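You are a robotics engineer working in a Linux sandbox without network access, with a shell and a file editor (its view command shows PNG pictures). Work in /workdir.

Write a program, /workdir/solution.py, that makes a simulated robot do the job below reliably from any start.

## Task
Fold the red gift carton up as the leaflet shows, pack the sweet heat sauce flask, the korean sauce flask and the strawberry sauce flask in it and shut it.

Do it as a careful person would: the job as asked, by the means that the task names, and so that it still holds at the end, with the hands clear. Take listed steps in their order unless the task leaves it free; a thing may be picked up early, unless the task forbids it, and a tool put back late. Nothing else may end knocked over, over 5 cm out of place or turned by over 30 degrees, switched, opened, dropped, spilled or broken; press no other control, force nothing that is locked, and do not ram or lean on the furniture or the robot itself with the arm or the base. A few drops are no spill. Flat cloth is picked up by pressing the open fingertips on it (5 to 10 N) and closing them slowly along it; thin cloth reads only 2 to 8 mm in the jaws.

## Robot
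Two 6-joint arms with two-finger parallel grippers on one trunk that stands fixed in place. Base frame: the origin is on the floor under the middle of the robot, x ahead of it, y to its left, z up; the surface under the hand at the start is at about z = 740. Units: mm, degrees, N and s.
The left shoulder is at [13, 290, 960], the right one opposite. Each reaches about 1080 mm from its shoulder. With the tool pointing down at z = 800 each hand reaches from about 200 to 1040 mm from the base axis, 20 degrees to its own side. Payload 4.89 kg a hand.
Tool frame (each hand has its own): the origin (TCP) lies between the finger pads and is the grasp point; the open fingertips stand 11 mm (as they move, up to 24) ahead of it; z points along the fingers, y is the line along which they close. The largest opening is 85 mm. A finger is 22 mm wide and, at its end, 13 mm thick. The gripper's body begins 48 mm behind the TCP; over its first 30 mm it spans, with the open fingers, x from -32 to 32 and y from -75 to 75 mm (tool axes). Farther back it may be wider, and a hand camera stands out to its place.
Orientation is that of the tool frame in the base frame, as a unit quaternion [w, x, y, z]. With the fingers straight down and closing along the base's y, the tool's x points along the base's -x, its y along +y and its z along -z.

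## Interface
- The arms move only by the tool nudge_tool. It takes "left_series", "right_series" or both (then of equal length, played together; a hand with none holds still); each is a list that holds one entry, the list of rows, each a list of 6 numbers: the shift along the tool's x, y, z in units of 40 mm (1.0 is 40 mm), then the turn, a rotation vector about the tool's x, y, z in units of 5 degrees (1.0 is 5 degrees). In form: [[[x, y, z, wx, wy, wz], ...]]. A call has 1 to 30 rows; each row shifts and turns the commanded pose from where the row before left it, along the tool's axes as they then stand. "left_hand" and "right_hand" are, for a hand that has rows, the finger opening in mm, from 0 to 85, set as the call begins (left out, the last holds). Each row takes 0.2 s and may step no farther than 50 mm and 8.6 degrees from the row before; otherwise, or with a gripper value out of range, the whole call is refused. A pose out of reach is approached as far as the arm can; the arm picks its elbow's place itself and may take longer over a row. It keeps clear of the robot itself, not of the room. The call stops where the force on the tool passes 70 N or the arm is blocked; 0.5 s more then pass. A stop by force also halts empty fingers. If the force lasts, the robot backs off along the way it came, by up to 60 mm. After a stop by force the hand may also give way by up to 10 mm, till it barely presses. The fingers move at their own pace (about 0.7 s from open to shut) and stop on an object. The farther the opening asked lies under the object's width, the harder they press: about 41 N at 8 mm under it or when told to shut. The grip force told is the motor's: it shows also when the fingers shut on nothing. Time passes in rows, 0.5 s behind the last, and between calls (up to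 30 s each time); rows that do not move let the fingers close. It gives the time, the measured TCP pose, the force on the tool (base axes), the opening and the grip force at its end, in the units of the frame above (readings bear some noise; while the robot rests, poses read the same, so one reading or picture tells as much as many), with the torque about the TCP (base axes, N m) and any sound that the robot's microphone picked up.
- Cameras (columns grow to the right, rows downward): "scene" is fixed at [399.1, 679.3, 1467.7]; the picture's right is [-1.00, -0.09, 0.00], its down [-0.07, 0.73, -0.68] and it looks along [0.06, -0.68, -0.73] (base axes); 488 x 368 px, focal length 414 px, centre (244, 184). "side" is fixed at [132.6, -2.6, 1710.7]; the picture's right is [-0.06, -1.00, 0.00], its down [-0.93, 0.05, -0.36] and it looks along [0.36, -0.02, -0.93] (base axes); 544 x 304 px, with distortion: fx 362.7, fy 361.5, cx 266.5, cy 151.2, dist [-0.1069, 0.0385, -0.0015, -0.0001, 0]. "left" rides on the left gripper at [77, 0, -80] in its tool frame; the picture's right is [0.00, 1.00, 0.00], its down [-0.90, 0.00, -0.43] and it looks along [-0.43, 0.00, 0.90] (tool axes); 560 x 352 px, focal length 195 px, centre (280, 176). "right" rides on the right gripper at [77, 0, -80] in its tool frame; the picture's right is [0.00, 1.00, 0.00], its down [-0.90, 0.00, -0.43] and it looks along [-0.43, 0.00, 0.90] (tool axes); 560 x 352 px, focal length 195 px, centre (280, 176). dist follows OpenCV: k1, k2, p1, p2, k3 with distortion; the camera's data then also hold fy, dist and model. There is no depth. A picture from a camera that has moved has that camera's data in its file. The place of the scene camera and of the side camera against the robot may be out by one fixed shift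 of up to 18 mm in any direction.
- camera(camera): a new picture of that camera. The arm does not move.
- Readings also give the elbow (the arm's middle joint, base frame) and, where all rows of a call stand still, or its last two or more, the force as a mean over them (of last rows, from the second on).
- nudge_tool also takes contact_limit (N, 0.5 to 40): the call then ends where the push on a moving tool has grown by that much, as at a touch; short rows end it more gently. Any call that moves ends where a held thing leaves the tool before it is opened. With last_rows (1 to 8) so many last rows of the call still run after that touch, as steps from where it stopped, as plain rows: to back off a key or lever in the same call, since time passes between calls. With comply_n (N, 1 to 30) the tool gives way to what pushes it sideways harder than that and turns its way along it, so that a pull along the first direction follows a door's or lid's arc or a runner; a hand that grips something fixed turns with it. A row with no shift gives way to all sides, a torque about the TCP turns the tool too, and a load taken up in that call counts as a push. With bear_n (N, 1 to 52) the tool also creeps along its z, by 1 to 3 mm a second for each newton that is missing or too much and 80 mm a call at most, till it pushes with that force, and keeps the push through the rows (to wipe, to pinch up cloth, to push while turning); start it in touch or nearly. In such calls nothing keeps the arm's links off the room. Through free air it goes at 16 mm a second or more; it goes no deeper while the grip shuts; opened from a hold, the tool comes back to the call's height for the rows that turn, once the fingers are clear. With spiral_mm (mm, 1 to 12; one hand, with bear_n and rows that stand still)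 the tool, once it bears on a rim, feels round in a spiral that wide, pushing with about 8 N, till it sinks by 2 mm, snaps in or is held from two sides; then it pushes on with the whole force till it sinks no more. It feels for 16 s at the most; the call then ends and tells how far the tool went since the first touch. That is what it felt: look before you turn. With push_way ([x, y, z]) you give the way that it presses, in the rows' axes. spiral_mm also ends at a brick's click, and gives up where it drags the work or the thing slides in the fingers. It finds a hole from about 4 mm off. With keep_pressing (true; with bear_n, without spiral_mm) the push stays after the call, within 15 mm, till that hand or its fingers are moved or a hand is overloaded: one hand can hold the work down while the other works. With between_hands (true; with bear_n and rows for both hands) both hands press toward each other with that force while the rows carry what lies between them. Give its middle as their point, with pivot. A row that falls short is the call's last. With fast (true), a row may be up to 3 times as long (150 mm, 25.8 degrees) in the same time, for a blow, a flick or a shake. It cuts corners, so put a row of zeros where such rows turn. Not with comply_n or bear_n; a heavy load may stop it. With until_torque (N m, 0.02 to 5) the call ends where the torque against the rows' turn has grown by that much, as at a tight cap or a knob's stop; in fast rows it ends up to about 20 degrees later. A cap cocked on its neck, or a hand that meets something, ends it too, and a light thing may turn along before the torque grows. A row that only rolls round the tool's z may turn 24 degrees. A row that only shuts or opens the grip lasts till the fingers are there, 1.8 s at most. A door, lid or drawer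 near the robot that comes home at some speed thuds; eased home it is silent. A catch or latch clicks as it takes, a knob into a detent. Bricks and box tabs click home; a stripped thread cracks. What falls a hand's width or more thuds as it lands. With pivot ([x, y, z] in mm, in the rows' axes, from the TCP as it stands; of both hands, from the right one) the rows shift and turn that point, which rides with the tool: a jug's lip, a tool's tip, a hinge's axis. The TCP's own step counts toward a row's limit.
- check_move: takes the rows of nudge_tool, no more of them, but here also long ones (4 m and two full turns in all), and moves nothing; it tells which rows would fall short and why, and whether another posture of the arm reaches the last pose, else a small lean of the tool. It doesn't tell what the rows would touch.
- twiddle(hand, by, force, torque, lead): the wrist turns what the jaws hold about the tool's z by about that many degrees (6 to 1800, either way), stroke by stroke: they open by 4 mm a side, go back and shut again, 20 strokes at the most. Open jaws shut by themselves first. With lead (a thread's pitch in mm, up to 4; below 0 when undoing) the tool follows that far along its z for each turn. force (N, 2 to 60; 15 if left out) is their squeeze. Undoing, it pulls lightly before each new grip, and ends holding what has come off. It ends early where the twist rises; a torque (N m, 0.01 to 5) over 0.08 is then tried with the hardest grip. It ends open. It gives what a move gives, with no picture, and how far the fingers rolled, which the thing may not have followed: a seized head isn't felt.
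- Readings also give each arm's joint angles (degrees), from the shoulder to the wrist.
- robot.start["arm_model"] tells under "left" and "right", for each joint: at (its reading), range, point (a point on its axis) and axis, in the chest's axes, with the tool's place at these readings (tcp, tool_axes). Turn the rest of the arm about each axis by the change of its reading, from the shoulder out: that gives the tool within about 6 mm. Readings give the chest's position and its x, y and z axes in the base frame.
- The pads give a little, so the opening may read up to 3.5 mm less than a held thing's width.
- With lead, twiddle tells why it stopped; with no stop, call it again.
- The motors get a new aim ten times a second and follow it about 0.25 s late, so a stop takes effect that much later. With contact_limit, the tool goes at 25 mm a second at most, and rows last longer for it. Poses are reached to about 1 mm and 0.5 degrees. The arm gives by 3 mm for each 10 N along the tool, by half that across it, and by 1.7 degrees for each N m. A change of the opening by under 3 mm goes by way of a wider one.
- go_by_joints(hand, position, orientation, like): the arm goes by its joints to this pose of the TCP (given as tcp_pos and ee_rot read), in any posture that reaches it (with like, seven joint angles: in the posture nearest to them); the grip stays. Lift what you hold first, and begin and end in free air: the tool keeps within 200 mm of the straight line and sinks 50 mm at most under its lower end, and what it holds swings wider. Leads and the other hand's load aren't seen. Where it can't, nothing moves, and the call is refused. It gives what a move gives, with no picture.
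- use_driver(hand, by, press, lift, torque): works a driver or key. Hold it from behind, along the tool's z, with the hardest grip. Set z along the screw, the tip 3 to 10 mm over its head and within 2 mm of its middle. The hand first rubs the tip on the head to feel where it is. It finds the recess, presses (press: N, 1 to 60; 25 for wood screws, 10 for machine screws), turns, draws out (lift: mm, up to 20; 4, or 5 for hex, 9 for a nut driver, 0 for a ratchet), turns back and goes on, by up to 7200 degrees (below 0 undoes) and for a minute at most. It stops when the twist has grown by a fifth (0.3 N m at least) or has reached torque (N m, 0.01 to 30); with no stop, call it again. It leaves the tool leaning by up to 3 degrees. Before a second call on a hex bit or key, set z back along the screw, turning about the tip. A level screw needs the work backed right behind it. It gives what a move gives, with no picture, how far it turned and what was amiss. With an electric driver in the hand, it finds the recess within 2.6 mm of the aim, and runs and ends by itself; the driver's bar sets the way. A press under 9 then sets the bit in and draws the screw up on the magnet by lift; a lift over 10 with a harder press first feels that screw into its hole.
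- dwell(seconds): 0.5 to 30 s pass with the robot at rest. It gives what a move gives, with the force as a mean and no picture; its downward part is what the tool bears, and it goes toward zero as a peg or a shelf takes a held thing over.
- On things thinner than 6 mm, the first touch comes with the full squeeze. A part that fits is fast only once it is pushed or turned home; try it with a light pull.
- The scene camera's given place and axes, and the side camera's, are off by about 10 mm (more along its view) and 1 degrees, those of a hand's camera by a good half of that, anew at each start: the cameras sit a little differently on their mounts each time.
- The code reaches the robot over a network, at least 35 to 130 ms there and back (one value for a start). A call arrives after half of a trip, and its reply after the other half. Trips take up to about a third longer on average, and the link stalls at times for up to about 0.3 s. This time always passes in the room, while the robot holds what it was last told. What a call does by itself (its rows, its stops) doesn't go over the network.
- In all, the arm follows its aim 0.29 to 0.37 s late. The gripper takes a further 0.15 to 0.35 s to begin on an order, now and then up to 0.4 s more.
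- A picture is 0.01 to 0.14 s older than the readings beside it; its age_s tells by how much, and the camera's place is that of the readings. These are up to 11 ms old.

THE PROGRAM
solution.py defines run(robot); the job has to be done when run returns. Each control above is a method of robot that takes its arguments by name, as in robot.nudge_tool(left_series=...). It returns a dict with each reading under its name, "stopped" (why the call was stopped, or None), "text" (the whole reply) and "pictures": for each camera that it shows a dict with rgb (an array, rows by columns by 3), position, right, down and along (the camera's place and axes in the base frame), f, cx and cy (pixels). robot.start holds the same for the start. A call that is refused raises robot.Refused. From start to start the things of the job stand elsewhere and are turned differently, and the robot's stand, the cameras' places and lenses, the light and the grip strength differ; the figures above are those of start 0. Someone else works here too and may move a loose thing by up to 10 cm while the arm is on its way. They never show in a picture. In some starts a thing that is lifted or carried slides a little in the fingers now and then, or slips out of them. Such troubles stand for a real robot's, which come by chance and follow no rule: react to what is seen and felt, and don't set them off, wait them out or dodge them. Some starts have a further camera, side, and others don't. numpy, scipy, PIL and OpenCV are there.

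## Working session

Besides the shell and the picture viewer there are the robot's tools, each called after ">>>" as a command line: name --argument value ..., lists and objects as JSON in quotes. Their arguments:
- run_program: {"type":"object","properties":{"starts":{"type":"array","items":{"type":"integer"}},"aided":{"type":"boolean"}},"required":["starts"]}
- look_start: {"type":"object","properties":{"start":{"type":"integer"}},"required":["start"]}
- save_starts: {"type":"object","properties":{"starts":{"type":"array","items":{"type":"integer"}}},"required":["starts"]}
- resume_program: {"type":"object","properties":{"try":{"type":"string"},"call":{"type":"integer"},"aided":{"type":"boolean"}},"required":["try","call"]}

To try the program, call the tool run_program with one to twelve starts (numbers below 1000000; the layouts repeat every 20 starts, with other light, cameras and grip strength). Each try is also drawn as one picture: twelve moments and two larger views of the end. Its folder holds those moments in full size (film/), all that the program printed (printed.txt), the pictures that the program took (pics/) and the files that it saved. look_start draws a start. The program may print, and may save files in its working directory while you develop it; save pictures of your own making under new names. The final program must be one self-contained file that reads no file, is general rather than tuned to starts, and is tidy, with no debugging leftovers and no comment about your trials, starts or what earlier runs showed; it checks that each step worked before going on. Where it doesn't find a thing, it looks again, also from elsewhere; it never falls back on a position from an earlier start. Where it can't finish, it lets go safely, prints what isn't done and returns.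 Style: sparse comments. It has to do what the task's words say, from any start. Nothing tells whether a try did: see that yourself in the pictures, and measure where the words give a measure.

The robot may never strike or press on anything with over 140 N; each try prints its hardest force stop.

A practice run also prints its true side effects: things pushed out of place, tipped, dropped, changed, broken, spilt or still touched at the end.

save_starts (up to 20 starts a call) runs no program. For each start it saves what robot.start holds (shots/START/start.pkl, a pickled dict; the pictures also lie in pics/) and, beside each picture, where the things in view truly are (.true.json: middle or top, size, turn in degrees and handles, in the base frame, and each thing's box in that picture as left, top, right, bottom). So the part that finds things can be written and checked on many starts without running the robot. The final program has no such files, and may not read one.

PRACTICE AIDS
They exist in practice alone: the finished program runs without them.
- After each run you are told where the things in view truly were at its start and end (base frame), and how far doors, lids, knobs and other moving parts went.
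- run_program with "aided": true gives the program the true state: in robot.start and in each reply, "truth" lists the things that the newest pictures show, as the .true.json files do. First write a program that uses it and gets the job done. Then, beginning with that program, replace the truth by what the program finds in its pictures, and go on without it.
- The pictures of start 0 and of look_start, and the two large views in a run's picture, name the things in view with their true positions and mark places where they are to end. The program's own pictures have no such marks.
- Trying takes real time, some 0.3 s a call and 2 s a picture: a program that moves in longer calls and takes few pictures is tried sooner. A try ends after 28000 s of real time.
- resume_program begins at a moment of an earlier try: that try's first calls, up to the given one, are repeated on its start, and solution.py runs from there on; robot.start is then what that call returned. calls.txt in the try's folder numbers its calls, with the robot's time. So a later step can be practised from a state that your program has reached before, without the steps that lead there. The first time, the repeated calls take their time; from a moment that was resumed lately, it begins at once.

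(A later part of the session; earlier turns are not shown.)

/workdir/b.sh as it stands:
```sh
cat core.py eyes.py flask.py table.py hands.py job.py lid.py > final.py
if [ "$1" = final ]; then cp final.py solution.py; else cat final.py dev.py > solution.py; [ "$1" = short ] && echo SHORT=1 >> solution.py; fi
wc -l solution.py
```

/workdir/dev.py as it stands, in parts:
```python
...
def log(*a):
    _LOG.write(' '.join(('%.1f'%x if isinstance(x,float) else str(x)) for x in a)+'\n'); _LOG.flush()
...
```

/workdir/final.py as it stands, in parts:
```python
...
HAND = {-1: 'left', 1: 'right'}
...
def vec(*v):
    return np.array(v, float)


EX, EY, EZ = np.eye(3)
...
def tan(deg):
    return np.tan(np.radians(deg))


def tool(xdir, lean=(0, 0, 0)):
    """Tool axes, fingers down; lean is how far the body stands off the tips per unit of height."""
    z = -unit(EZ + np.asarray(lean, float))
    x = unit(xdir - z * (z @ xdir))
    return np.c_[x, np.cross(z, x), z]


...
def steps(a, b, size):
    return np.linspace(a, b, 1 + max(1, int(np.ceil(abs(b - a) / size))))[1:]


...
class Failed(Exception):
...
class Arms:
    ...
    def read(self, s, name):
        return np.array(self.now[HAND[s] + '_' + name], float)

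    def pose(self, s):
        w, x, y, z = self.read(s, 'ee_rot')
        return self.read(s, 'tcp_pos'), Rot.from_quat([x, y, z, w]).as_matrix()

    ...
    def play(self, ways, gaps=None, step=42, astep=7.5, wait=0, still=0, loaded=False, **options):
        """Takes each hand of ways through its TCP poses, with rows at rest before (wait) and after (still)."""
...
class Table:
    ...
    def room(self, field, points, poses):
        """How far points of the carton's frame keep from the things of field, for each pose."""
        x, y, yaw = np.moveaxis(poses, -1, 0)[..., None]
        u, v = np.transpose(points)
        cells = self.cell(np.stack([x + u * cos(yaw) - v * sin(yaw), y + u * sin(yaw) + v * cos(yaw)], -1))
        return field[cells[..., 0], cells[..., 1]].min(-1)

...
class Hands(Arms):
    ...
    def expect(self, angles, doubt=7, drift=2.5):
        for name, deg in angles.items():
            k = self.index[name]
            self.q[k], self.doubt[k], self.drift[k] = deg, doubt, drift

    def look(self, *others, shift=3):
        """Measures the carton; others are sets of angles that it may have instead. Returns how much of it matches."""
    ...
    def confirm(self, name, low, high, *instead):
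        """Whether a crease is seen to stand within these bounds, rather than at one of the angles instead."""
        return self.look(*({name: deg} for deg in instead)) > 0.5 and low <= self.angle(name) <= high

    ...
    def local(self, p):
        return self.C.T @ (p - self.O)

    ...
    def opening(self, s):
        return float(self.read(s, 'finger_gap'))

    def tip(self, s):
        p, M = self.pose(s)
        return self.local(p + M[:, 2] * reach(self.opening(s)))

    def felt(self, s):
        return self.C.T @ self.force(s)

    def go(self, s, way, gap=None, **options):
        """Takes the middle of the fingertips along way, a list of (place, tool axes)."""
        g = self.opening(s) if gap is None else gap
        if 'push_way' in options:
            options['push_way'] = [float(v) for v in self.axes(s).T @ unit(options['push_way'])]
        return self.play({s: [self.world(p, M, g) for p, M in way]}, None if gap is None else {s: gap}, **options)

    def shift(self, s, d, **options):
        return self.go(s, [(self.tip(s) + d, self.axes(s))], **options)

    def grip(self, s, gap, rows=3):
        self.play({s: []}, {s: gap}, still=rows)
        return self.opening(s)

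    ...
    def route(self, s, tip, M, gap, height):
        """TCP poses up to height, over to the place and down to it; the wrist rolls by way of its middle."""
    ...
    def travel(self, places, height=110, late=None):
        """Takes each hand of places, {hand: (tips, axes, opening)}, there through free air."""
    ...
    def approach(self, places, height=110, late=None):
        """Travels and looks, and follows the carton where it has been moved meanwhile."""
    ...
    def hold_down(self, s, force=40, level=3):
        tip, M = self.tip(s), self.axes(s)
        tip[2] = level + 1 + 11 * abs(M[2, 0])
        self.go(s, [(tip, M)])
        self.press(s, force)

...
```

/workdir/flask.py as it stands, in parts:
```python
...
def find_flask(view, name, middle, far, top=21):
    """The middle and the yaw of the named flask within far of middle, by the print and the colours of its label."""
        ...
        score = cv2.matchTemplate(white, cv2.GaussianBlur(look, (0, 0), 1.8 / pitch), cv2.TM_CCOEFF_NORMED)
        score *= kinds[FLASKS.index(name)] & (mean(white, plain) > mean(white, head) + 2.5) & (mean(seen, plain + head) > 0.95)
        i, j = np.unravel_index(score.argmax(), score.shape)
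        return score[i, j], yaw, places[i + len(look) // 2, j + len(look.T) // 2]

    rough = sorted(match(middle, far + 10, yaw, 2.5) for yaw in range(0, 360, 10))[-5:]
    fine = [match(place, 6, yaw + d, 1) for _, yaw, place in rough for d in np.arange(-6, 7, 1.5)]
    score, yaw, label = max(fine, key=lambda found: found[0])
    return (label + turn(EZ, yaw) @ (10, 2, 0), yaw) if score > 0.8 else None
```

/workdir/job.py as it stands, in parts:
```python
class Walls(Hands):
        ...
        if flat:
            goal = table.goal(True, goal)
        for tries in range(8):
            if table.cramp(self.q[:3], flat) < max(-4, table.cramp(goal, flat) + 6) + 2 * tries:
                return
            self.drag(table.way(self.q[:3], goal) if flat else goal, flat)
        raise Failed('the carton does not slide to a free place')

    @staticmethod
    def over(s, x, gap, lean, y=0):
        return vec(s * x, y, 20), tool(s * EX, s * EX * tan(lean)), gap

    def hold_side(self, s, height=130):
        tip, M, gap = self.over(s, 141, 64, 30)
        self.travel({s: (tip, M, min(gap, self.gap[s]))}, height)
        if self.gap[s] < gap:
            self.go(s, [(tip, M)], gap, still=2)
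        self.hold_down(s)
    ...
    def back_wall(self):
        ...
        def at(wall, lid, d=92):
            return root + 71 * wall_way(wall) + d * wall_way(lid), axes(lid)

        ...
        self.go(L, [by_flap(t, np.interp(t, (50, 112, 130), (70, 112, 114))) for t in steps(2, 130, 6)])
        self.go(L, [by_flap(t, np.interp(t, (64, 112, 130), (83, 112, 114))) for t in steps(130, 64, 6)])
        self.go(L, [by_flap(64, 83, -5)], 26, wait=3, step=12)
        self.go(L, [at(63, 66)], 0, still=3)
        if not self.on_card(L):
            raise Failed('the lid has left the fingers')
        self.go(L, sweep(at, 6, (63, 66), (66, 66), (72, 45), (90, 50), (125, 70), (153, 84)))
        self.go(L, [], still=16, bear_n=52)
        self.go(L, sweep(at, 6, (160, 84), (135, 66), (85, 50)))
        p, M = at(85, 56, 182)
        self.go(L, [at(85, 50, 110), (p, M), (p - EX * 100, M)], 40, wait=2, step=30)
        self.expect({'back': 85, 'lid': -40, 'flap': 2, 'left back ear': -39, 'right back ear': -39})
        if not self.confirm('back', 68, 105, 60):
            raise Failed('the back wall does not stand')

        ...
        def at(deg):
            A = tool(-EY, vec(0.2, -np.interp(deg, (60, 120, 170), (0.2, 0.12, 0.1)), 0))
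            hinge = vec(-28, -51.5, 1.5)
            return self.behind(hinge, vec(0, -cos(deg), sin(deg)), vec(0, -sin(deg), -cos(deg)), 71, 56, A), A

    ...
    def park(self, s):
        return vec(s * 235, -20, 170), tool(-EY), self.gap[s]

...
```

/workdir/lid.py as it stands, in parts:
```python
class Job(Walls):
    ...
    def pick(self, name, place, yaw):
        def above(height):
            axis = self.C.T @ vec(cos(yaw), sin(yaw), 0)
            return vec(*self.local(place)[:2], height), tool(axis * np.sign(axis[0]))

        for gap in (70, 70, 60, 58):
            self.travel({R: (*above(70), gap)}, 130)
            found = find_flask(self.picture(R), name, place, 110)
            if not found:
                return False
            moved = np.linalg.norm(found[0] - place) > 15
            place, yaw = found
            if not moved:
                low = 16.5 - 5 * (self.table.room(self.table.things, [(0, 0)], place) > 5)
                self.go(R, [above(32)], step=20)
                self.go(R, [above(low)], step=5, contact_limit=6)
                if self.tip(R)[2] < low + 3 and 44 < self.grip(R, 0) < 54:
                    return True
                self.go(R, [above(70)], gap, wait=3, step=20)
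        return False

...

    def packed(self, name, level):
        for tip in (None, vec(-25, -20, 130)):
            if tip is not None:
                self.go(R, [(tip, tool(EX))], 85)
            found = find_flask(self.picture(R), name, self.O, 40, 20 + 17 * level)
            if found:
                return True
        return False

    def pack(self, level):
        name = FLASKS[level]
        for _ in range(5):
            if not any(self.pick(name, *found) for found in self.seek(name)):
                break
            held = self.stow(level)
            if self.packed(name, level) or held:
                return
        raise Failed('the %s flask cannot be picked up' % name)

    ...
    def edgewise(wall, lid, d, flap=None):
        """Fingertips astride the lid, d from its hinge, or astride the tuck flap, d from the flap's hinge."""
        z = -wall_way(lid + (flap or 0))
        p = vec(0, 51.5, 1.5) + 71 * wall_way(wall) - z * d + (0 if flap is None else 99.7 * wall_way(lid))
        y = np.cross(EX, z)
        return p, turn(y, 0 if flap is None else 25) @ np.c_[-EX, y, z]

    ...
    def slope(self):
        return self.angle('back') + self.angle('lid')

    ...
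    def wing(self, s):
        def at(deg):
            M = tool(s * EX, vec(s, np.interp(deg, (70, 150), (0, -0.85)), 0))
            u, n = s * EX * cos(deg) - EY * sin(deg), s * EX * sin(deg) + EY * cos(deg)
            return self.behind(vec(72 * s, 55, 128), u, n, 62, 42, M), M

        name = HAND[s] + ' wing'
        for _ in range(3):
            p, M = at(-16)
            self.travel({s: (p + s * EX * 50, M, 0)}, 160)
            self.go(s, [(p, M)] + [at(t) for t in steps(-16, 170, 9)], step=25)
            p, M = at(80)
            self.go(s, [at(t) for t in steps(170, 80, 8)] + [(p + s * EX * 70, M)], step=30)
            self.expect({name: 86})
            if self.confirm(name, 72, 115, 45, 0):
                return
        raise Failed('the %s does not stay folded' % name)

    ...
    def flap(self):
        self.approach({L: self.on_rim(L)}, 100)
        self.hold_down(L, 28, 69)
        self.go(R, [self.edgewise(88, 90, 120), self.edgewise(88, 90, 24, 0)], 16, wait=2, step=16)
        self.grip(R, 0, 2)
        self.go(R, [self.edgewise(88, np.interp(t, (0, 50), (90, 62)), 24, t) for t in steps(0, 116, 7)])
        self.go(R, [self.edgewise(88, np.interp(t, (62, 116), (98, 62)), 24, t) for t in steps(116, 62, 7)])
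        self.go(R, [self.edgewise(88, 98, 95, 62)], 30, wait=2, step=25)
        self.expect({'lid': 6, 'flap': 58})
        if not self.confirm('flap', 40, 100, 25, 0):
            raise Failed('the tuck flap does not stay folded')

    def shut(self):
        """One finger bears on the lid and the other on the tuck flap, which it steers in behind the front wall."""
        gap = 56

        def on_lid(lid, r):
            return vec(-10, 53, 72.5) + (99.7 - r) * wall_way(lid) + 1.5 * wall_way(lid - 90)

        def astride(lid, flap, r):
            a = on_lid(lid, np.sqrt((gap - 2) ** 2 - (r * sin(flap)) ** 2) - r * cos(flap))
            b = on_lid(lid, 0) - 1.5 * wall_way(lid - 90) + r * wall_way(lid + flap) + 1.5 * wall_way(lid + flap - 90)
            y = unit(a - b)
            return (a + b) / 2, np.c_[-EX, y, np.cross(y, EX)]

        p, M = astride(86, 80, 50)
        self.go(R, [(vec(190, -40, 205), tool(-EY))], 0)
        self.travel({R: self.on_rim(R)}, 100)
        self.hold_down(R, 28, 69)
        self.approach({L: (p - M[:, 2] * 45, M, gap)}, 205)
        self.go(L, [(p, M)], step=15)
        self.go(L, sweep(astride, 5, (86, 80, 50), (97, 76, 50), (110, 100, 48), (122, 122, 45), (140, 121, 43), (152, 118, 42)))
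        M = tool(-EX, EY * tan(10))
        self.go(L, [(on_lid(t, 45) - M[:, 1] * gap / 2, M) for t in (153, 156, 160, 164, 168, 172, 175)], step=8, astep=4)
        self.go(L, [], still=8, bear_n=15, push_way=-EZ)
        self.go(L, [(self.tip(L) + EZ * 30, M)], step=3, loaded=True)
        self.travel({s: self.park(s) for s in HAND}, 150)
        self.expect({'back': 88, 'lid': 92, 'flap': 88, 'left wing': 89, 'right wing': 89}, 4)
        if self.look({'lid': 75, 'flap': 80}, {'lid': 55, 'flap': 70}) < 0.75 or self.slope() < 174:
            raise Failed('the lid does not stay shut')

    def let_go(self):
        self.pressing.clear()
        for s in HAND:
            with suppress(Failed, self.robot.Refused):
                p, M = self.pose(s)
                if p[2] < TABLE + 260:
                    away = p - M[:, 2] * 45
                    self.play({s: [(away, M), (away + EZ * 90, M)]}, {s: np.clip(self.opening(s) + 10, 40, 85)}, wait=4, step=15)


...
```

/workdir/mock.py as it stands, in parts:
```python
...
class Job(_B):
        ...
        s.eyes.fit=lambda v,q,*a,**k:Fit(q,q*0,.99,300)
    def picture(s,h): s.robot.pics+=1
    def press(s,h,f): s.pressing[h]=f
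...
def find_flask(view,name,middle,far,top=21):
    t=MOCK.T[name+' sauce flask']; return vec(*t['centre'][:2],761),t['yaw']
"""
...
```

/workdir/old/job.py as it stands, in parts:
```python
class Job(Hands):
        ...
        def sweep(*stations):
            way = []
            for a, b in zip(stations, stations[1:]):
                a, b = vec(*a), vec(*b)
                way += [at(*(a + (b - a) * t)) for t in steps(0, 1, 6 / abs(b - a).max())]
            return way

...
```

```bash
cd /workdir && python3 - <<'E'
def sub(f,a,b):
    s=open(f).read(); assert s.count(a)==1,(f,a,s.count(a)); open(f,'w').write(s.replace(a,b))
def cut(f,a,b,new):
    s=open(f).read(); i=s.index(a); j=s.index(b,i); open(f,'w').write(s[:i]+new+s[j:])
sub('flask.py','score > 0.8 ','score > 0.77 ')
cut('lid.py',"        for gap in (70, 70, 60, 58):","    def packed",'''        for height, gap in ((70, 70), (105, 70), (70, 66), (120, 60), (70, 58)):
            self.travel({R: (*above(height), gap)}, 130)
            found = find_flask(self.picture(R), name, place, 110)
            if found:
                moved = np.linalg.norm(found[0] - place) > 15
                place, yaw = found
                if not moved:
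                    low = 16.5 - 5 * (self.table.room(self.table.things, [(0, 0)], place) > 5)
                    self.go(R, [above(55), above(32)], step=20)
                    self.go(R, [above(low)], step=5, contact_limit=6)
                    if self.tip(R)[2] < low + 3 and 44 < self.grip(R, 0) < 54:
                        return True
                    self.go(R, [above(70)], gap, wait=3, step=20)
            elif height > 70:
                break
        return False

    def stow(self, name, level):
        M, place = tool(EX), vec(0, -3, 0)
        self.play({R: self.route(R, place + EZ * 100, M, 50, 120)}, still=3, step=40)
        self.look()
        if self.opening(R) > 40:
            found = find_flask(self.views[1], name, self.pose(R)[0], 25, self.tip(R)[2] + 10)
            if found:
                place[0] = (self.tip(R) - self.local(found[0]))[0]
            self.go(R, [(place + EZ * 100, M), (place + EZ * 62, M)], step=20)
            self.go(R, [(place + EZ * max(32, 9 + 17 * level), M)], step=5, contact_limit=3)
        held = self.opening(R) > 40
        self.go(R, [(self.tip(R) + EZ * 2, M), (place + EZ * 110, M)], 57, wait=3, step=30)
        return held

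''')
sub('lid.py','self.stow(level)','self.stow(name, level)')
sub('lid.py','''            self.go(s, [(p, M)] + [at(t) for t in steps(-16, 170, 9)], step=25)
            p, M = at(80)
            self.go(s, [at(t) for t in steps(170, 80, 8)] + [(p + s * EX * 70, M)], step=30)
            self.expect({name: 86})
            if self.confirm(name, 72, 115, 45, 0):
''','''            if s == R:
                self.go(s, [(p, M)] + sweep(at, 8, [-16], [170], [110], [170], [110], [170]), step=25)
            else:
                self.go(s, [(p, M)] + sweep(at, 8, [-16], [170]), step=25, still=40)
            p, M = at(80)
            self.go(s, sweep(at, 8, [170], [80]) + [(p + s * EX * 70, M)], step=30)
            self.travel({s: (vec(s * 85, -85, 150), tool(-EY, -EY * 0.3), 0)}, 140)
            self.expect({name: 88})
            if self.confirm(name, 76, 115, 60, 30, 0):
''')
cut('lid.py',"    @staticmethod\n    def on_rim","        self.go(R, [self.edgewise(88, 90, 120)",'''    def hold_rim(self, s):
        """Holds the box down by a side wall without pushing that wall inward."""
        self.approach({s: (vec(s * 88, -15, 92), tool(s * EX, s * EX * tan(21)), 0)}, 100)
        self.hold_down(s, 28, 68)
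        for _ in range(3):
            push = self.felt(s)[0]
            if s * push > 3:
                self.shift(s, EX * push * 0.25, still=2, loaded=True)

    def flap(self):
        self.hold_rim(L)
''')
cut('lid.py',"        p, M = astride(86, 80, 50)","    def let_go",'''        stations = (86, 80, 50), (97, 76, 50), (110, 100, 48), (122, 122, 45), (140, 121, 43), (152, 118, 42)
        p, M = astride(*stations[0])
        flat = tool(-EX, EY * tan(10))
        way = [(p - M[:, 2] * 45, M), (p, M)] + sweep(astride, 5, *stations)
        way += [(on_lid(t, 45) - flat[:, 1] * gap / 2, flat) for t in (153, 156, 160, 164, 168, 172)]
        self.go(R, [(vec(190, -40, 205), tool(-EY))], 0)
        for _ in range(3):
            self.hold_rim(R)
            self.approach({L: (*way[0], gap)}, 205)
            self.go(L, way[1:], step=15, astep=5, contact_limit=16)
            reached = np.argmin([np.linalg.norm(tip - self.tip(L)) for tip, _ in way])
            if reached > len(way) - 3:
                self.go(L, [], still=8, bear_n=15, push_way=-EZ)
                self.go(L, [(self.tip(L) + EZ * 30, flat)], step=3, loaded=True)
                return self.inspect()
            self.go(L, way[max(0, reached - 1)::-1], step=15)
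        raise Failed('the lid is blocked')

    def inspect(self):
        self.travel({s: (vec(s * 170, 0, 85), tool(s * EX, s * EX), 0) for s in HAND}, 130)
        self.expect({'back': 87, 'lid': 92, 'flap': 88, 'left wing': 89, 'right wing': 89}, 3, 1)
        share = self.look({'lid': 75, 'flap': 80}, {'lid': 55, 'flap': 70})
        self.travel({s: self.park(s) for s in HAND}, 150)
        if share < 0.7 or self.slope() < 170:
            raise Failed('the lid does not stay shut')

''')
sub('job.py','''        self.go(L, sweep(at, 6, (160, 84), (135, 66), (85, 50)))
''','''        self.go(L, sweep(at, 6, (160, 84), (135, 66), (110, 60), (125, 70), (153, 84)))
        self.go(L, [], still=16, bear_n=52)
        self.go(L, sweep(at, 6, (160, 84), (135, 66), (85, 50)))
''')
sub('mock.py',"return vec(*t['centre'][:2],761),t['yaw']","return (vec(*t['centre'][:2],761),t['yaw']) if far>50 else (vec(*middle[:2],top),0)")
sub('mock.py',"    def picture(s,h): s.robot.pics+=1","    def picture(s,h): s.robot.pics+=1")
E
sed -n '/def shut/,/def let_go/p' lid.py | head -20; ./b.sh; python3 mock.py 18
```

```text
    def shut(self):
        """One finger bears on the lid and the other on the tuck flap, which it steers in behind the front wall."""
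        gap = 56

        def on_lid(lid, r):
            return vec(-10, 53, 72.5) + (99.7 - r) * wall_way(lid) + 1.5 * wall_way(lid - 90)

        def astride(lid, flap, r):
            a = on_lid(lid, np.sqrt((gap - 2) ** 2 - (r * sin(flap)) ** 2) - r * cos(flap))
            b = on_lid(lid, 0) - 1.5 * wall_way(lid - 90) + r * wall_way(lid + flap) + 1.5 * wall_way(lid + flap - 90)
            y = unit(a - b)
            return (a + b) / 2, np.c_[-EX, y, np.cross(y, EX)]

        stations = (86, 80, 50), (97, 76, 50), (110, 100, 48), (122, 122, 45), (140, 121, 43), (152, 118, 42)
        p, M = astride(*stations[0])
        flat = tool(-EX, EY * tan(10))
        way = [(p - M[:, 2] * 45, M), (p, M)] + sweep(astride, 5, *stations)
        way += [(on_lid(t, 45) - flat[:, 1] * gap / 2, flat) for t in (153, 156, 160, 164, 168, 172)]
        self.go(R, [(vec(190, -40, 205), tool(-EY))], 0)
        for _ in range(3):
1343 solution.py
start 18
   drag [575. 229. -63.] [544. 250. -86.]
   drag [544. 250. -86.] [568. 250. -86.]
    301 inner_walls.seat.approach arms 20 knuck-knuck@-35,0,105
    324 inner_walls.travel     arms 20 knuck-knuck@-35,0,104
    332 inner_walls.tuck       arms -1 knuck-knuck@62,0,57
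    336 inner_walls.latch.bear arms 10 knuck-knuck@79,12,40
    338 inner_walls.bear       arms 11 knuck-knuck@79,15,28
    342 inner_walls.roll.approach arms 22 knuck-knuck@-35,0,53
    355 inner_walls.tuck       arms 30 knuck-knuck@-62,0,57
    567 shut                   arms 30 box-box@-10,-25,106
The carton is folded, packed and shut.
    575 shut.inspect.travel    arms 30 box-box@96,-14,117
  end 575 s 252 calls 103 pictures
```

```bash
cd /workdir && sed -i 's/self.go(L, way\[1:\], step=15, astep=5, contact_limit=16)/self.go(L, way[1:], step=8, astep=4, contact_limit=16)/' lid.py && ./b.sh && cat > lg.sh <<'E'
#!/bin/bash
# lg.sh run pattern : compact log
cut -c1-260 $(ls -d /workdir/runs/*$1* | tail -1)/log.txt | sed 's/^LOOK //; s/ lfe=\(89\|90\) lbe=\(89\|90\)//; s/ [lr]o=\(89\|90\) [lr]t=93 [lr]i=86//g; s/ rfe=\(89\|90\) rbe=\(89\|90\)//; s/stopped in row //; s/; the commanded pose is now.*//; s/  */ /g; s/\[ /[/g'
E
chmod +x lg.sh
```

```text
1343 solution.py
```

>>> run_program --starts '[201,205,211,216]' --aided true

```text
start 201: the program ran to its end; ended at 822 s after 417 calls; force stops 0; side effects: none; picture: runs/047_start201/film.png
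truly, at the start (base frame, mm): red gift carton middle [325.0, 329.0, 741.0], turned -74.0 degrees; sweet heat sauce flask middle [464.0, -120.0, 752.0], turned 74.0 degrees; red gift carton inside top [328.0, 330.0, 743.0], turned -74.0 degrees; korean sauce flask middle [387.0, -93.0, 752.0], turned 67.0 degrees; strawberry sauce flask middle [309.0, -66.0, 752.0], turned 73.0 degrees; gift carton leaflet middle [717.0, -50.0, 873.0], turned -93.0 degrees; red gift carton left lid wing middle [463.0, 470.0, 741.0], turned to 0.0 degrees (shut 90.0, open 0.0); red gift carton tuck flap middle [569.0, 398.0, 741.0], turned to -0.0 degrees (shut 90.0, open 0.0); red gift carton lid middle [490.0, 376.0, 741.0], turned to -0.0 degrees (shut 90.0, open 0.0); cream flask tray middle [386.0, -95.0, 747.0], turned 71.0 degrees; red gift carton left back ear middle [379.0, 451.0, 741.0], turned to 0.0 degrees (shut 90.0, open 0.0); red gift carton back wall middle [408.0, 353.0, 741.0], turned to -0.0 degrees (shut 90.0, open 0.0); red gift carton right lid wing middle [516.0, 281.0, 741.0], turned to 0.0 degrees (shut 90.0, open 0.0); red gift carton left outer wall middle [292.0, 444.0, 741.0], turned to 0.0 degrees (shut 90.0, open 0.0); red gift carton right back ear middle [435.0, 253.0, 741.0], turned to 0.0 degrees (shut 90.0, open 0.0); red gift carton left wall top middle [282.0, 481.0, 741.0], turned to -0.0 degrees (shut 90.0, open 0.0)
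truly, at the end (base frame, mm): red gift carton middle [528.0, 237.0, 741.0], turned -90.0 degrees; sweet heat sauce flask middle [525.0, 235.0, 751.0], turned 89.0 degrees; red gift carton inside top [532.0, 237.0, 743.0], turned -90.0 degrees; korean sauce flask middle [524.0, 235.0, 768.0], turned 89.0 degrees; strawberry sauce flask middle [526.0, 236.0, 785.0], turned 90.0 degrees; red gift carton tuck flap middle [584.0, 236.0, 944.0], turned to -0.9 degrees (shut 90.0, open 0.0); red gift carton lid middle [584.0, 236.0, 862.0], turned to 4.1 degrees (shut 90.0, open 0.0); red gift carton left lid wing middle [559.0, 304.0, 861.0], turned to 101.0 degrees (shut 90.0, open 0.0); red gift carton right lid wing middle [558.0, 164.0, 861.0], turned to 89.3 degrees (shut 90.0, open 0.0); red gift carton left wall top middle [529.0, 317.0, 812.0], turned to 92.2 degrees (shut 90.0, open 0.0); red gift carton right wall top middle [528.0, 156.0, 812.0], turned to 92.5 degrees (shut 90.0, open 0.0); red gift carton left front ear middle [497.0, 317.0, 777.0], turned to 89.4 degrees (shut 90.0, open 0.0); red gift carton front wall middle [474.0, 237.0, 777.0], turned to 84.9 degrees (shut 90.0, open 0.0); red gift carton left inner wall middle [529.0, 313.0, 778.0], turned to 87.2 degrees (shut 90.0, open 0.0); red gift carton left outer wall middle [529.0, 320.0, 777.0], turned to 89.6 degrees (shut 90.0, open 0.0); red gift carton back wall middle [582.0, 236.0, 777.0], turned to 86.4 degrees (shut 90.0, open 0.0)
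truly, parts that move: red gift carton left lid wing turns from 90 (shut) to 0 (open) degrees: 0 at the start, 0 to 168.2 on the way, 101 at the end; red gift carton tuck flap turns from 90 (shut) to 0 (open) degrees: -0 at the start, -17.9 to 66.8 on the way, -0.9 at the end; red gift carton lid turns from 90 (shut) to 0 (open) degrees: -0 at the start, -95.3 to 5.9 on the way, 4.1 at the end; red gift carton left back ear turns from 90 (shut) to 0 (open) degrees: 0 at the start, -78.8 to 151.2 on the way, 89.4 at the end; red gift carton back wall turns from 90 (shut) to 0 (open) degrees: -0 at the start, -0.1 to 167.2 on the way, 86.4 at the end; red gift carton right lid wing turns from 90 (shut) to 0 (open) degrees: 0 at the start, 0 to 166.4 on the way, 89.3 at the end; red gift carton left outer wall turns from 90 (shut) to 0 (open) degrees: 0 at the start, -0.3 to 90.4 on the way, 89.6 at the end; red gift carton right back ear turns from 90 (shut) to 0 (open) degrees: 0 at the start, -78.8 to 148.3 on the way, 89.4 at the end
Stopped: the left wing does not stay folded. Not done: fold the wings, fold the tuck flap, shut the lid.

start 205: the program ran to its end; ended at 514 s after 305 calls; force stops 0; side effects: gift box right side is still touched; gift box right inner is still touched; picture: runs/047_start205/film.png
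truly, at the start (base frame, mm): red gift carton middle [364.0, 150.0, 741.0], turned -72.0 degrees; sweet heat sauce flask middle [462.0, -314.0, 752.0], turned 17.0 degrees; red gift carton inside top [368.0, 151.0, 743.0], turned -72.0 degrees; korean sauce flask middle [442.0, -235.0, 752.0], turned 10.0 degrees; strawberry sauce flask middle [422.0, -155.0, 752.0], turned 16.0 degrees; red gift carton lid middle [528.0, 203.0, 741.0], turned to -0.0 degrees (shut 90.0, open 0.0); red gift carton back wall middle [447.0, 177.0, 741.0], turned to -0.0 degrees (shut 90.0, open 0.0); red gift carton left lid wing middle [497.0, 296.0, 741.0], turned to 0.0 degrees (shut 90.0, open 0.0); red gift carton tuck flap middle [606.0, 229.0, 741.0], turned to -0.0 degrees (shut 90.0, open 0.0); red gift carton right lid wing middle [558.0, 110.0, 741.0], turned to 0.0 degrees (shut 90.0, open 0.0); red gift carton left back ear middle [414.0, 274.0, 741.0], turned to 0.0 degrees (shut 90.0, open 0.0); red gift carton right back ear middle [477.0, 79.0, 741.0], turned to 0.0 degrees (shut 90.0, open 0.0); cream flask tray middle [439.0, -235.0, 747.0], turned 14.0 degrees; red gift carton left outer wall middle [327.0, 263.0, 741.0], turned to 0.0 degrees (shut 90.0, open 0.0); red gift carton right outer wall middle [401.0, 37.0, 741.0], turned to 0.0 degrees (shut 90.0, open 0.0); red gift carton left wall top middle [315.0, 300.0, 741.0], turned to -0.0 degrees (shut 90.0, open 0.0)
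truly, at the end (base frame, mm): red gift carton middle [511.0, 227.0, 780.0], turned -90.0 degrees; sweet heat sauce flask middle [462.0, -314.0, 752.0], turned 17.0 degrees; red gift carton inside top [515.0, 228.0, 781.0], turned -90.0 degrees; korean sauce flask middle [442.0, -235.0, 752.0], turned 10.0 degrees; strawberry sauce flask middle [422.0, -155.0, 752.0], turned 16.0 degrees; red gift carton right wall top middle [510.0, 158.0, 893.0], turned to 41.0 degrees (shut 90.0, open 0.0); red gift carton right inner wall middle [510.0, 191.0, 879.0], turned to 74.6 degrees (shut 90.0, open 0.0); red gift carton right outer wall middle [510.0, 155.0, 855.0], turned to 63.9 degrees (shut 90.0, open 0.0); red gift carton right back ear middle [542.0, 171.0, 850.0], turned to 85.0 degrees (shut 90.0, open 0.0); red gift carton right front ear middle [479.0, 172.0, 850.0], turned to 85.4 degrees (shut 90.0, open 0.0); red gift carton lid middle [608.0, 274.0, 870.0], turned to -46.5 degrees (shut 90.0, open 0.0); red gift carton right lid wing middle [607.0, 187.0, 915.0], turned to 0.1 degrees (shut 90.0, open 0.0); red gift carton back wall middle [565.0, 244.0, 812.0], turned to 85.0 degrees (shut 90.0, open 0.0); red gift carton left lid wing middle [607.0, 361.0, 824.0], turned to 0.2 degrees (shut 90.0, open 0.0); red gift carton front wall middle [457.0, 244.0, 811.0], turned to 85.9 degrees (shut 90.0, open 0.0); red gift carton left back ear middle [543.0, 319.0, 772.0], turned to 76.3 degrees (shut 90.0, open 0.0)
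truly, parts that move: red gift carton lid turns from 90 (shut) to 0 (open) degrees: -0 at the start, -86.7 to 6 on the way, -46.5 at the end; red gift carton back wall turns from 90 (shut) to 0 (open) degrees: -0 at the start, -0 to 167 on the way, 85 at the end; red gift carton left lid wing turns from 90 (shut) to 0 (open) degrees: 0 at the start, 0 to 0.3 on the way, 0.2 at the end; red gift carton tuck flap turns from 90 (shut) to 0 (open) degrees: -0 at the start, -17.5 to 67 on the way, 3.1 at the end; red gift carton right lid wing turns from 90 (shut) to 0 (open) degrees: 0 at the start, 0 to 0.2 on the way, 0.1 at the end; red gift carton left back ear turns from 90 (shut) to 0 (open) degrees: 0 at the start, -78.8 to 150.6 on the way, 76.3 at the end; red gift carton right back ear turns from 90 (shut) to 0 (open) degrees: 0 at the start, -78.8 to 147.3 on the way, 85 at the end; red gift carton left outer wall turns from 90 (shut) to 0 (open) degrees: 0 at the start, -0.2 to 43.7 on the way, 32.9 at the end
Stopped: the right tab does not click home. Not done: lock the inner walls, pack the sweet heat flask, pack the korean flask, pack the strawberry flask, fold the wings, fold the tuck flap, shut the lid.

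start 211: the program ran to its end; ended at 817 s after 433 calls; force stops 0; side effects: none; picture: runs/047_start211/film.png
truly, at the start (base frame, mm): red gift carton middle [671.0, 186.0, 741.0], turned 1.0 degrees; sweet heat sauce flask middle [697.0, -207.0, 752.0], turned 63.0 degrees; red gift carton inside top [671.0, 190.0, 743.0], turned 1.0 degrees; korean sauce flask middle [626.0, -166.0, 752.0], turned 56.0 degrees; strawberry sauce flask middle [555.0, -125.0, 752.0], turned 62.0 degrees; red gift carton back wall middle [670.0, 273.0, 741.0], turned to -0.0 degrees (shut 90.0, open 0.0); red gift carton lid middle [668.0, 358.0, 741.0], turned to -0.0 degrees (shut 90.0, open 0.0); red gift carton right lid wing middle [766.0, 359.0, 741.0], turned to 0.0 degrees (shut 90.0, open 0.0); red gift carton left lid wing middle [570.0, 355.0, 741.0], turned to 0.0 degrees (shut 90.0, open 0.0); red gift carton right back ear middle [772.0, 273.0, 741.0], turned to 0.0 degrees (shut 90.0, open 0.0); red gift carton left back ear middle [567.0, 269.0, 741.0], turned to 0.0 degrees (shut 90.0, open 0.0); red gift carton tuck flap middle [666.0, 440.0, 741.0], turned to -0.0 degrees (shut 90.0, open 0.0); red gift carton right outer wall middle [790.0, 188.0, 741.0], turned to 0.0 degrees (shut 90.0, open 0.0); red gift carton left outer wall middle [552.0, 183.0, 741.0], turned to 0.0 degrees (shut 90.0, open 0.0); red gift carton right wall top middle [829.0, 189.0, 741.0], turned to -0.0 degrees (shut 90.0, open 0.0); red gift carton left wall top middle [513.0, 183.0, 741.0], turned to -0.0 degrees (shut 90.0, open 0.0)
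truly, at the end (base frame, mm): red gift carton middle [531.0, 239.0, 741.0], turned -89.0 degrees; sweet heat sauce flask middle [526.0, 238.0, 751.0], turned 94.0 degrees; red gift carton inside top [535.0, 239.0, 743.0], turned -89.0 degrees; korean sauce flask middle [527.0, 238.0, 768.0], turned 93.0 degrees; strawberry sauce flask middle [529.0, 239.0, 785.0], turned 92.0 degrees; red gift carton left wall top middle [529.0, 319.0, 812.0], turned to 91.0 degrees (shut 90.0, open 0.0); red gift carton right wall top middle [533.0, 158.0, 812.0], turned to 92.4 degrees (shut 90.0, open 0.0); red gift carton left outer wall middle [529.0, 322.0, 777.0], turned to 89.6 degrees (shut 90.0, open 0.0); red gift carton right outer wall middle [533.0, 155.0, 777.0], turned to 89.6 degrees (shut 90.0, open 0.0); red gift carton left front ear middle [498.0, 318.0, 777.0], turned to 89.4 degrees (shut 90.0, open 0.0); red gift carton right front ear middle [502.0, 158.0, 777.0], turned to 89.4 degrees (shut 90.0, open 0.0); red gift carton right lid wing middle [535.0, 166.0, 784.0], turned to 89.2 degrees (shut 90.0, open 0.0); red gift carton left inner wall middle [529.0, 315.0, 778.0], turned to 88.4 degrees (shut 90.0, open 0.0); red gift carton right inner wall middle [533.0, 162.0, 778.0], turned to 87.0 degrees (shut 90.0, open 0.0); red gift carton left lid wing middle [532.0, 306.0, 785.0], turned to 99.2 degrees (shut 90.0, open 0.0); red gift carton left back ear middle [557.0, 319.0, 775.0], turned to 89.5 degrees (shut 90.0, open 0.0)
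truly, parts that move: red gift carton back wall turns from 90 (shut) to 0 (open) degrees: -0 at the start, -0.1 to 167.3 on the way, 85.2 at the end; red gift carton lid turns from 90 (shut) to 0 (open) degrees: -0 at the start, -92 to 91.6 on the way, 91.5 at the end; red gift carton right lid wing turns from 90 (shut) to 0 (open) degrees: 0 at the start, 0 to 164.4 on the way, 89.2 at the end; red gift carton left lid wing turns from 90 (shut) to 0 (open) degrees: 0 at the start, 0 to 167.6 on the way, 99.2 at the end; red gift carton right back ear turns from 90 (shut) to 0 (open) degrees: 0 at the start, -78.8 to 151.3 on the way, 89.5 at the end; red gift carton left back ear turns from 90 (shut) to 0 (open) degrees: 0 at the start, -78.8 to 147.4 on the way, 89.5 at the end; red gift carton tuck flap turns from 90 (shut) to 0 (open) degrees: -0 at the start, -17.1 to 114.1 on the way, 88 at the end; red gift carton right outer wall turns from 90 (shut) to 0 (open) degrees: 0 at the start, -0.2 to 91.9 on the way, 89.6 at the end
The carton is folded, packed and shut.

start 216: the program ran to its end; ended at 299 s after 160 calls; force stops 0; side effects: none; picture: runs/047_start216/film.png
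truly, at the start (base frame, mm): red gift carton middle [417.0, 197.0, 741.0], turned -96.0 degrees; sweet heat sauce flask middle [518.0, -120.0, 752.0], turned 124.0 degrees; red gift carton inside top [421.0, 196.0, 743.0], turned -96.0 degrees; korean sauce flask middle [448.0, -162.0, 752.0], turned 117.0 degrees; strawberry sauce flask middle [377.0, -205.0, 752.0], turned 123.0 degrees; gift carton leaflet middle [727.0, -109.0, 873.0], turned -92.0 degrees; cream flask tray middle [449.0, -165.0, 747.0], turned 121.0 degrees; red gift carton left lid wing middle [598.0, 277.0, 741.0], turned to 0.0 degrees (shut 90.0, open 0.0); red gift carton left back ear middle [513.0, 290.0, 741.0], turned to 0.0 degrees (shut 90.0, open 0.0); red gift carton left outer wall middle [429.0, 315.0, 741.0], turned to 0.0 degrees (shut 90.0, open 0.0); red gift carton lid middle [589.0, 179.0, 741.0], turned to -0.0 degrees (shut 90.0, open 0.0); red gift carton back wall middle [504.0, 188.0, 741.0], turned to -0.0 degrees (shut 90.0, open 0.0); red gift carton left wall top middle [433.0, 354.0, 741.0], turned to -0.0 degrees (shut 90.0, open 0.0); red gift carton left inner wall middle [437.0, 392.0, 741.0], turned to -0.0 degrees (shut 90.0, open 0.0); red gift carton tuck flap middle [670.0, 171.0, 741.0], turned to -0.0 degrees (shut 90.0, open 0.0); red gift carton right lid wing middle [578.0, 82.0, 741.0], turned to 0.0 degrees (shut 90.0, open 0.0)
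truly, at the end (base frame, mm): red gift carton middle [505.0, 255.0, 742.0], turned -86.0 degrees; sweet heat sauce flask middle [518.0, -120.0, 752.0], turned 124.0 degrees; red gift carton inside top [509.0, 256.0, 743.0], turned -86.0 degrees; korean sauce flask middle [448.0, -162.0, 752.0], turned 117.0 degrees; strawberry sauce flask middle [377.0, -205.0, 752.0], turned 123.0 degrees; red gift carton right lid wing middle [608.0, 164.0, 837.0], turned to 0.9 degrees (shut 90.0, open 0.0); red gift carton tuck flap middle [613.0, 263.0, 911.0], turned to -48.0 degrees (shut 90.0, open 0.0); red gift carton right wall top middle [516.0, 98.0, 742.0], turned to 1.3 degrees (shut 90.0, open 0.0); red gift carton right inner wall middle [519.0, 60.0, 742.0], turned to -0.1 degrees (shut 90.0, open 0.0); red gift carton right front ear middle [447.0, 154.0, 776.0], turned to -39.8 degrees (shut 90.0, open 0.0); red gift carton right outer wall middle [513.0, 137.0, 742.0], turned to -0.0 degrees (shut 90.0, open 0.0); red gift carton right back ear middle [589.0, 158.0, 764.0], turned to 1.2 degrees (shut 90.0, open 0.0); red gift carton left lid wing middle [574.0, 346.0, 833.0], turned to 58.5 degrees (shut 90.0, open 0.0); red gift carton lid middle [602.0, 262.0, 837.0], turned to 58.4 degrees (shut 90.0, open 0.0); red gift carton front wall middle [455.0, 252.0, 777.0], turned to 91.9 degrees (shut 90.0, open 0.0); red gift carton left back ear middle [562.0, 350.0, 779.0], turned to 63.8 degrees (shut 90.0, open 0.0)
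truly, parts that move: red gift carton left lid wing turns from 90 (shut) to 0 (open) degrees: 0 at the start, 0 to 123.4 on the way, 58.5 at the end; red gift carton left back ear turns from 90 (shut) to 0 (open) degrees: 0 at the start, -0.1 to 124.7 on the way, 63.8 at the end; red gift carton left outer wall turns from 90 (shut) to 0 (open) degrees: 0 at the start, -0.2 to 0.6 on the way, -0 at the end; red gift carton lid turns from 90 (shut) to 0 (open) degrees: -0 at the start, -0 to 131 on the way, 58.4 at the end; red gift carton back wall turns from 90 (shut) to 0 (open) degrees: -0 at the start, -0.1 to 116.6 on the way, 40.9 at the end; red gift carton left wall top turns from 90 (shut) to 0 (open) degrees: -0 at the start, -0.1 to 1.9 on the way, 0.2 at the end; red gift carton left inner wall turns from 90 (shut) to 0 (open) degrees: -0 at the start, -0.4 to -0 on the way, -0.4 at the end; red gift carton tuck flap turns from 90 (shut) to 0 (open) degrees: -0 at the start, -104.9 to 64.5 on the way, -48 at the end
Stopped: the left back ear does not stay in. Not done: fold the ears in, raise the outer walls, lock the inner walls, pack the sweet heat flask, pack the korean flask, pack the strawberry flask, fold the wings, fold the tuck flap, shut the lid.
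```

```bash
cd /workdir; ./lg.sh 047_start216 | sed -n '/SURVEY/,/front_wall/p' | grep -v "^ drag\|^ calib" | head -70
```

```text
SURVEY [417.8 197.7 -95.8] front 210.0 back 850.0 A [448. 210. -60.] -20.0 B [504. 250. -88.] -11.0 [5.4 -2.7 -6. 0.5 -0.1 0. 1.4 -0.2 -0.9 -0.2 -0.8 0.2]
DRAG [417.8 197.7 -95.8] -> [448. 210. -60.]
drag:740 p6 t22 0.95 [417.7 197.8 -95.9] moved 0 err [-0.8 0.6] 0.1 |
drag:751 p8 t33 0.96 [450.7 209.8 -60.5] moved 3 err [-0.8 0.1] 0.5 |
calibrate:713 p10 t35 0.98 [450.9 209.8 -60.5] moved 0 err [-0.7 0.3] 0.5 |
calibrate:713 p12 t38 0.98 [450.2 209.9 -60.7] moved 1 err [-1.2 -0.3] 0.3 |
calibrate:713 p14 t41 0.97 [450.3 209.6 -60.8] moved 0 err [-0.9 -0.3] 0.2 |
CALIB [450.6 209.4 -60.6] [5.7 -2.3 -6.4 0.5 -0.1 0.1 -0.1 -0.7 -1.4 -0.2 -0.6 0.2]
 pinch_flap:780 approach r [7.4 11.2 19.4] F [0.6 0.5 0.1] g 0.0
 pinch_flap:780 approach l [-0.9 305.5 16.8] F [0.4 0.3 0.1] g 0.1
pinch_flap:780 p16 t48 0.95 [451.2 209.2 -60.5] moved 1 err [-0.1 0.2] 0.5 |
 pinch_flap:781 hold_down r [7.8 12. 9.6] F [-0.1 1. 0.7] g 0.0
 pinch_flap:781 hold_down r [7.7 11.6 7. ] F [2.8 -2.9 18.1] g 0.0
 pinch_flap:781 hold_down r [7.7 11.7 6.9] F [5.6 -7.1 30.4] g 0.0
 pinch_flap:781 hold_down r [7.7 11.8 6.8] F [8.3 -9.1 37.2] g 0.0
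 raise_edge:671 go l [0.3 303.9 4.2] F [-0.3 -0.3 0.5] g 0.1 other [8.5 -8.1 37.2]
 raise_edge:672 go l [0.3 303.5 -0.1] F [-0.5 -1.5 2.8] g 0.1
 raise_edge:674 go r [7.5 12.7 6.5] F [5.4 -7.4 24.5] g 0.0
 raise_edge:674 go r [7.3 13. 6.4] F [10.3 -11.5 35.8] g 0.0
 raise_edge:674 go l [0.2 298.1 1.6] F [0.7 9.4 0.4] g 0.1 other [10.3 -11.8 36.5]
 raise_edge:680 go l [-0.3 296. 23.6] F [-1.4 15. 1.6] g 0.1 other [8. -12.9 36.4]
 raise_edge:680 go l [-0.5 279.9 46. ] F [-1.9 7. 3.6] g 0.1 other [8.3 -12.1 36.3]
 raise_edge:680 go l [-0.4 266.2 57. ] F [-2.9 7.7 8.7] g 0.1 other [9. -10.8 36.7]
 raise_edge:684 go l [0.7 309.6 53.3] F [-0.4 0.3 -0.2] g 0.1 other [9.2 -10.6 37.3]
 lift:649 go r [5.6 12.3 16.5] F [0.9 0.6 0.7] g 0.0
 pinch_flap:785 travel l [0.1 271.8 53.3] F [-0.4 0.1 -0.6] g 49.8
 pinch_flap:785 travel r [140.3 0.6 20.4] F [0.2 -0.5 0.9] g 0.0
 hold_side:771 travel r [140.3 0.7 19.3] F [0.3 -0.2 1. ] g 0.0
 hold_side:773 go r [141.5 -1.1 20.9] F [0. -0. -0.1] g 64.1
 hold_side:774 hold_down r [142.1 -0.5 9.6] F [0.7 -0. -0.1] g 64.1
 hold_side:774 hold_down r [141.6 0.4 7.6] F [4.8 -2.6 19.4] g 66.5
 hold_side:774 hold_down r [141.5 0.8 7.1] F [6.7 -4.8 28.1] g 70.1
 hold_side:774 hold_down r [141.2 0.7 6.9] F [6. -6.2 34.4] g 72.3
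pinch_flap:787 p18 t86 0.98 [451.7 210.9 -60.6] moved 2 err [-0.5 1.1] 0.4 | fl=27
 pinch_flap:788 go l [0.1 237.6 38.9] F [-1.8 2.9 0.2] g 50.5 other [7.7 -5.1 34.7]
 pinch_flap:789 grip l [0.9 233.2 35.2] F [0.5 -1.5 0.8] g 3.0 other [5.9 -5.7 35.1]
 back_wall:812 go l [0.6 -72.7 154.9] F [2.2 -3.2 5.8] g 3.0 other [3.7 -5.7 35.4]
 back_wall:813 go l [-0.7 130.2 184.4] F [-0.1 -1.1 -2.6] g 3.0 other [3.8 -6.3 36.6]
 back_wall:814 go l [-0.9 127.1 148.2] F [0.5 0.9 0.9] g 25.9 other [3.5 -5.3 35.8]
 back_wall:815 go l [0.4 120.9 149. ] F [-1. 1.2 1.6] g 3.2 other [2.9 -5.3 36.3]
 back_wall:818 go l [0.3 -1.9 127.5] F [2.5 0.4 5.8] g 7.8 other [4.2 -4.6 36.3]
 back_wall:819 go l [-0.1 -10.3 48.5] F [2.4 1.2 5. ] g 3.1 other [2.6 -5. 36. ]
 back_wall:820 go l [0.2 -1.9 124.2] F [-1.7 0. 0. ] g 3.1 other [2.6 -3.7 35.4]
 back_wall:821 go l [-0.3 -10.2 46.7] F [0.1 0.9 2.9] g 2.9 other [2.5 -4.8 36.1]
 back_wall:822 go l [1. 118.1 137.8] F [-0.4 -0.6 -0.4] g 2.9 other [2.3 -4.2 36.4]
 back_wall:824 go l [-98.7 158.3 224.5] F [-0.1 -0. 0.1] g 40.0 other [2.3 -4.3 35.9]
back_wall:826 p20 t128 0.65 [451.8 212.5 -60.7] moved 2 err [-0. 1. 0.] 0.3 | ba=86(41) li=-40(59) fl=0(-47) lbe=-40 rbe=-39(0)
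DRAG [451.8 212.5 -60.7] -> [504. 250. -88.]
 lift:649 go r [140. -2.3 19. ] F [0. 0.4 0.6] g 69.3
drag:740 p22 t136 0.84 [451.1 212.6 -60.7] moved 1 err [-0.4 0.4] 0.3 | ba=87 li=-40 lbe=-40(0) rbe=-37(0)
drag:751 p24 t148 0.71 [500.8 252.2 -86.6] moved 7 err [-0.1 0.8] -0.6 | ba=86 li=-40 lbe=-40(0) rbe=-38(0)
 front_wall:842 travel l [-40.1 -1.7 19. ] F [-0.3 0. -0.1] g 44.2
```

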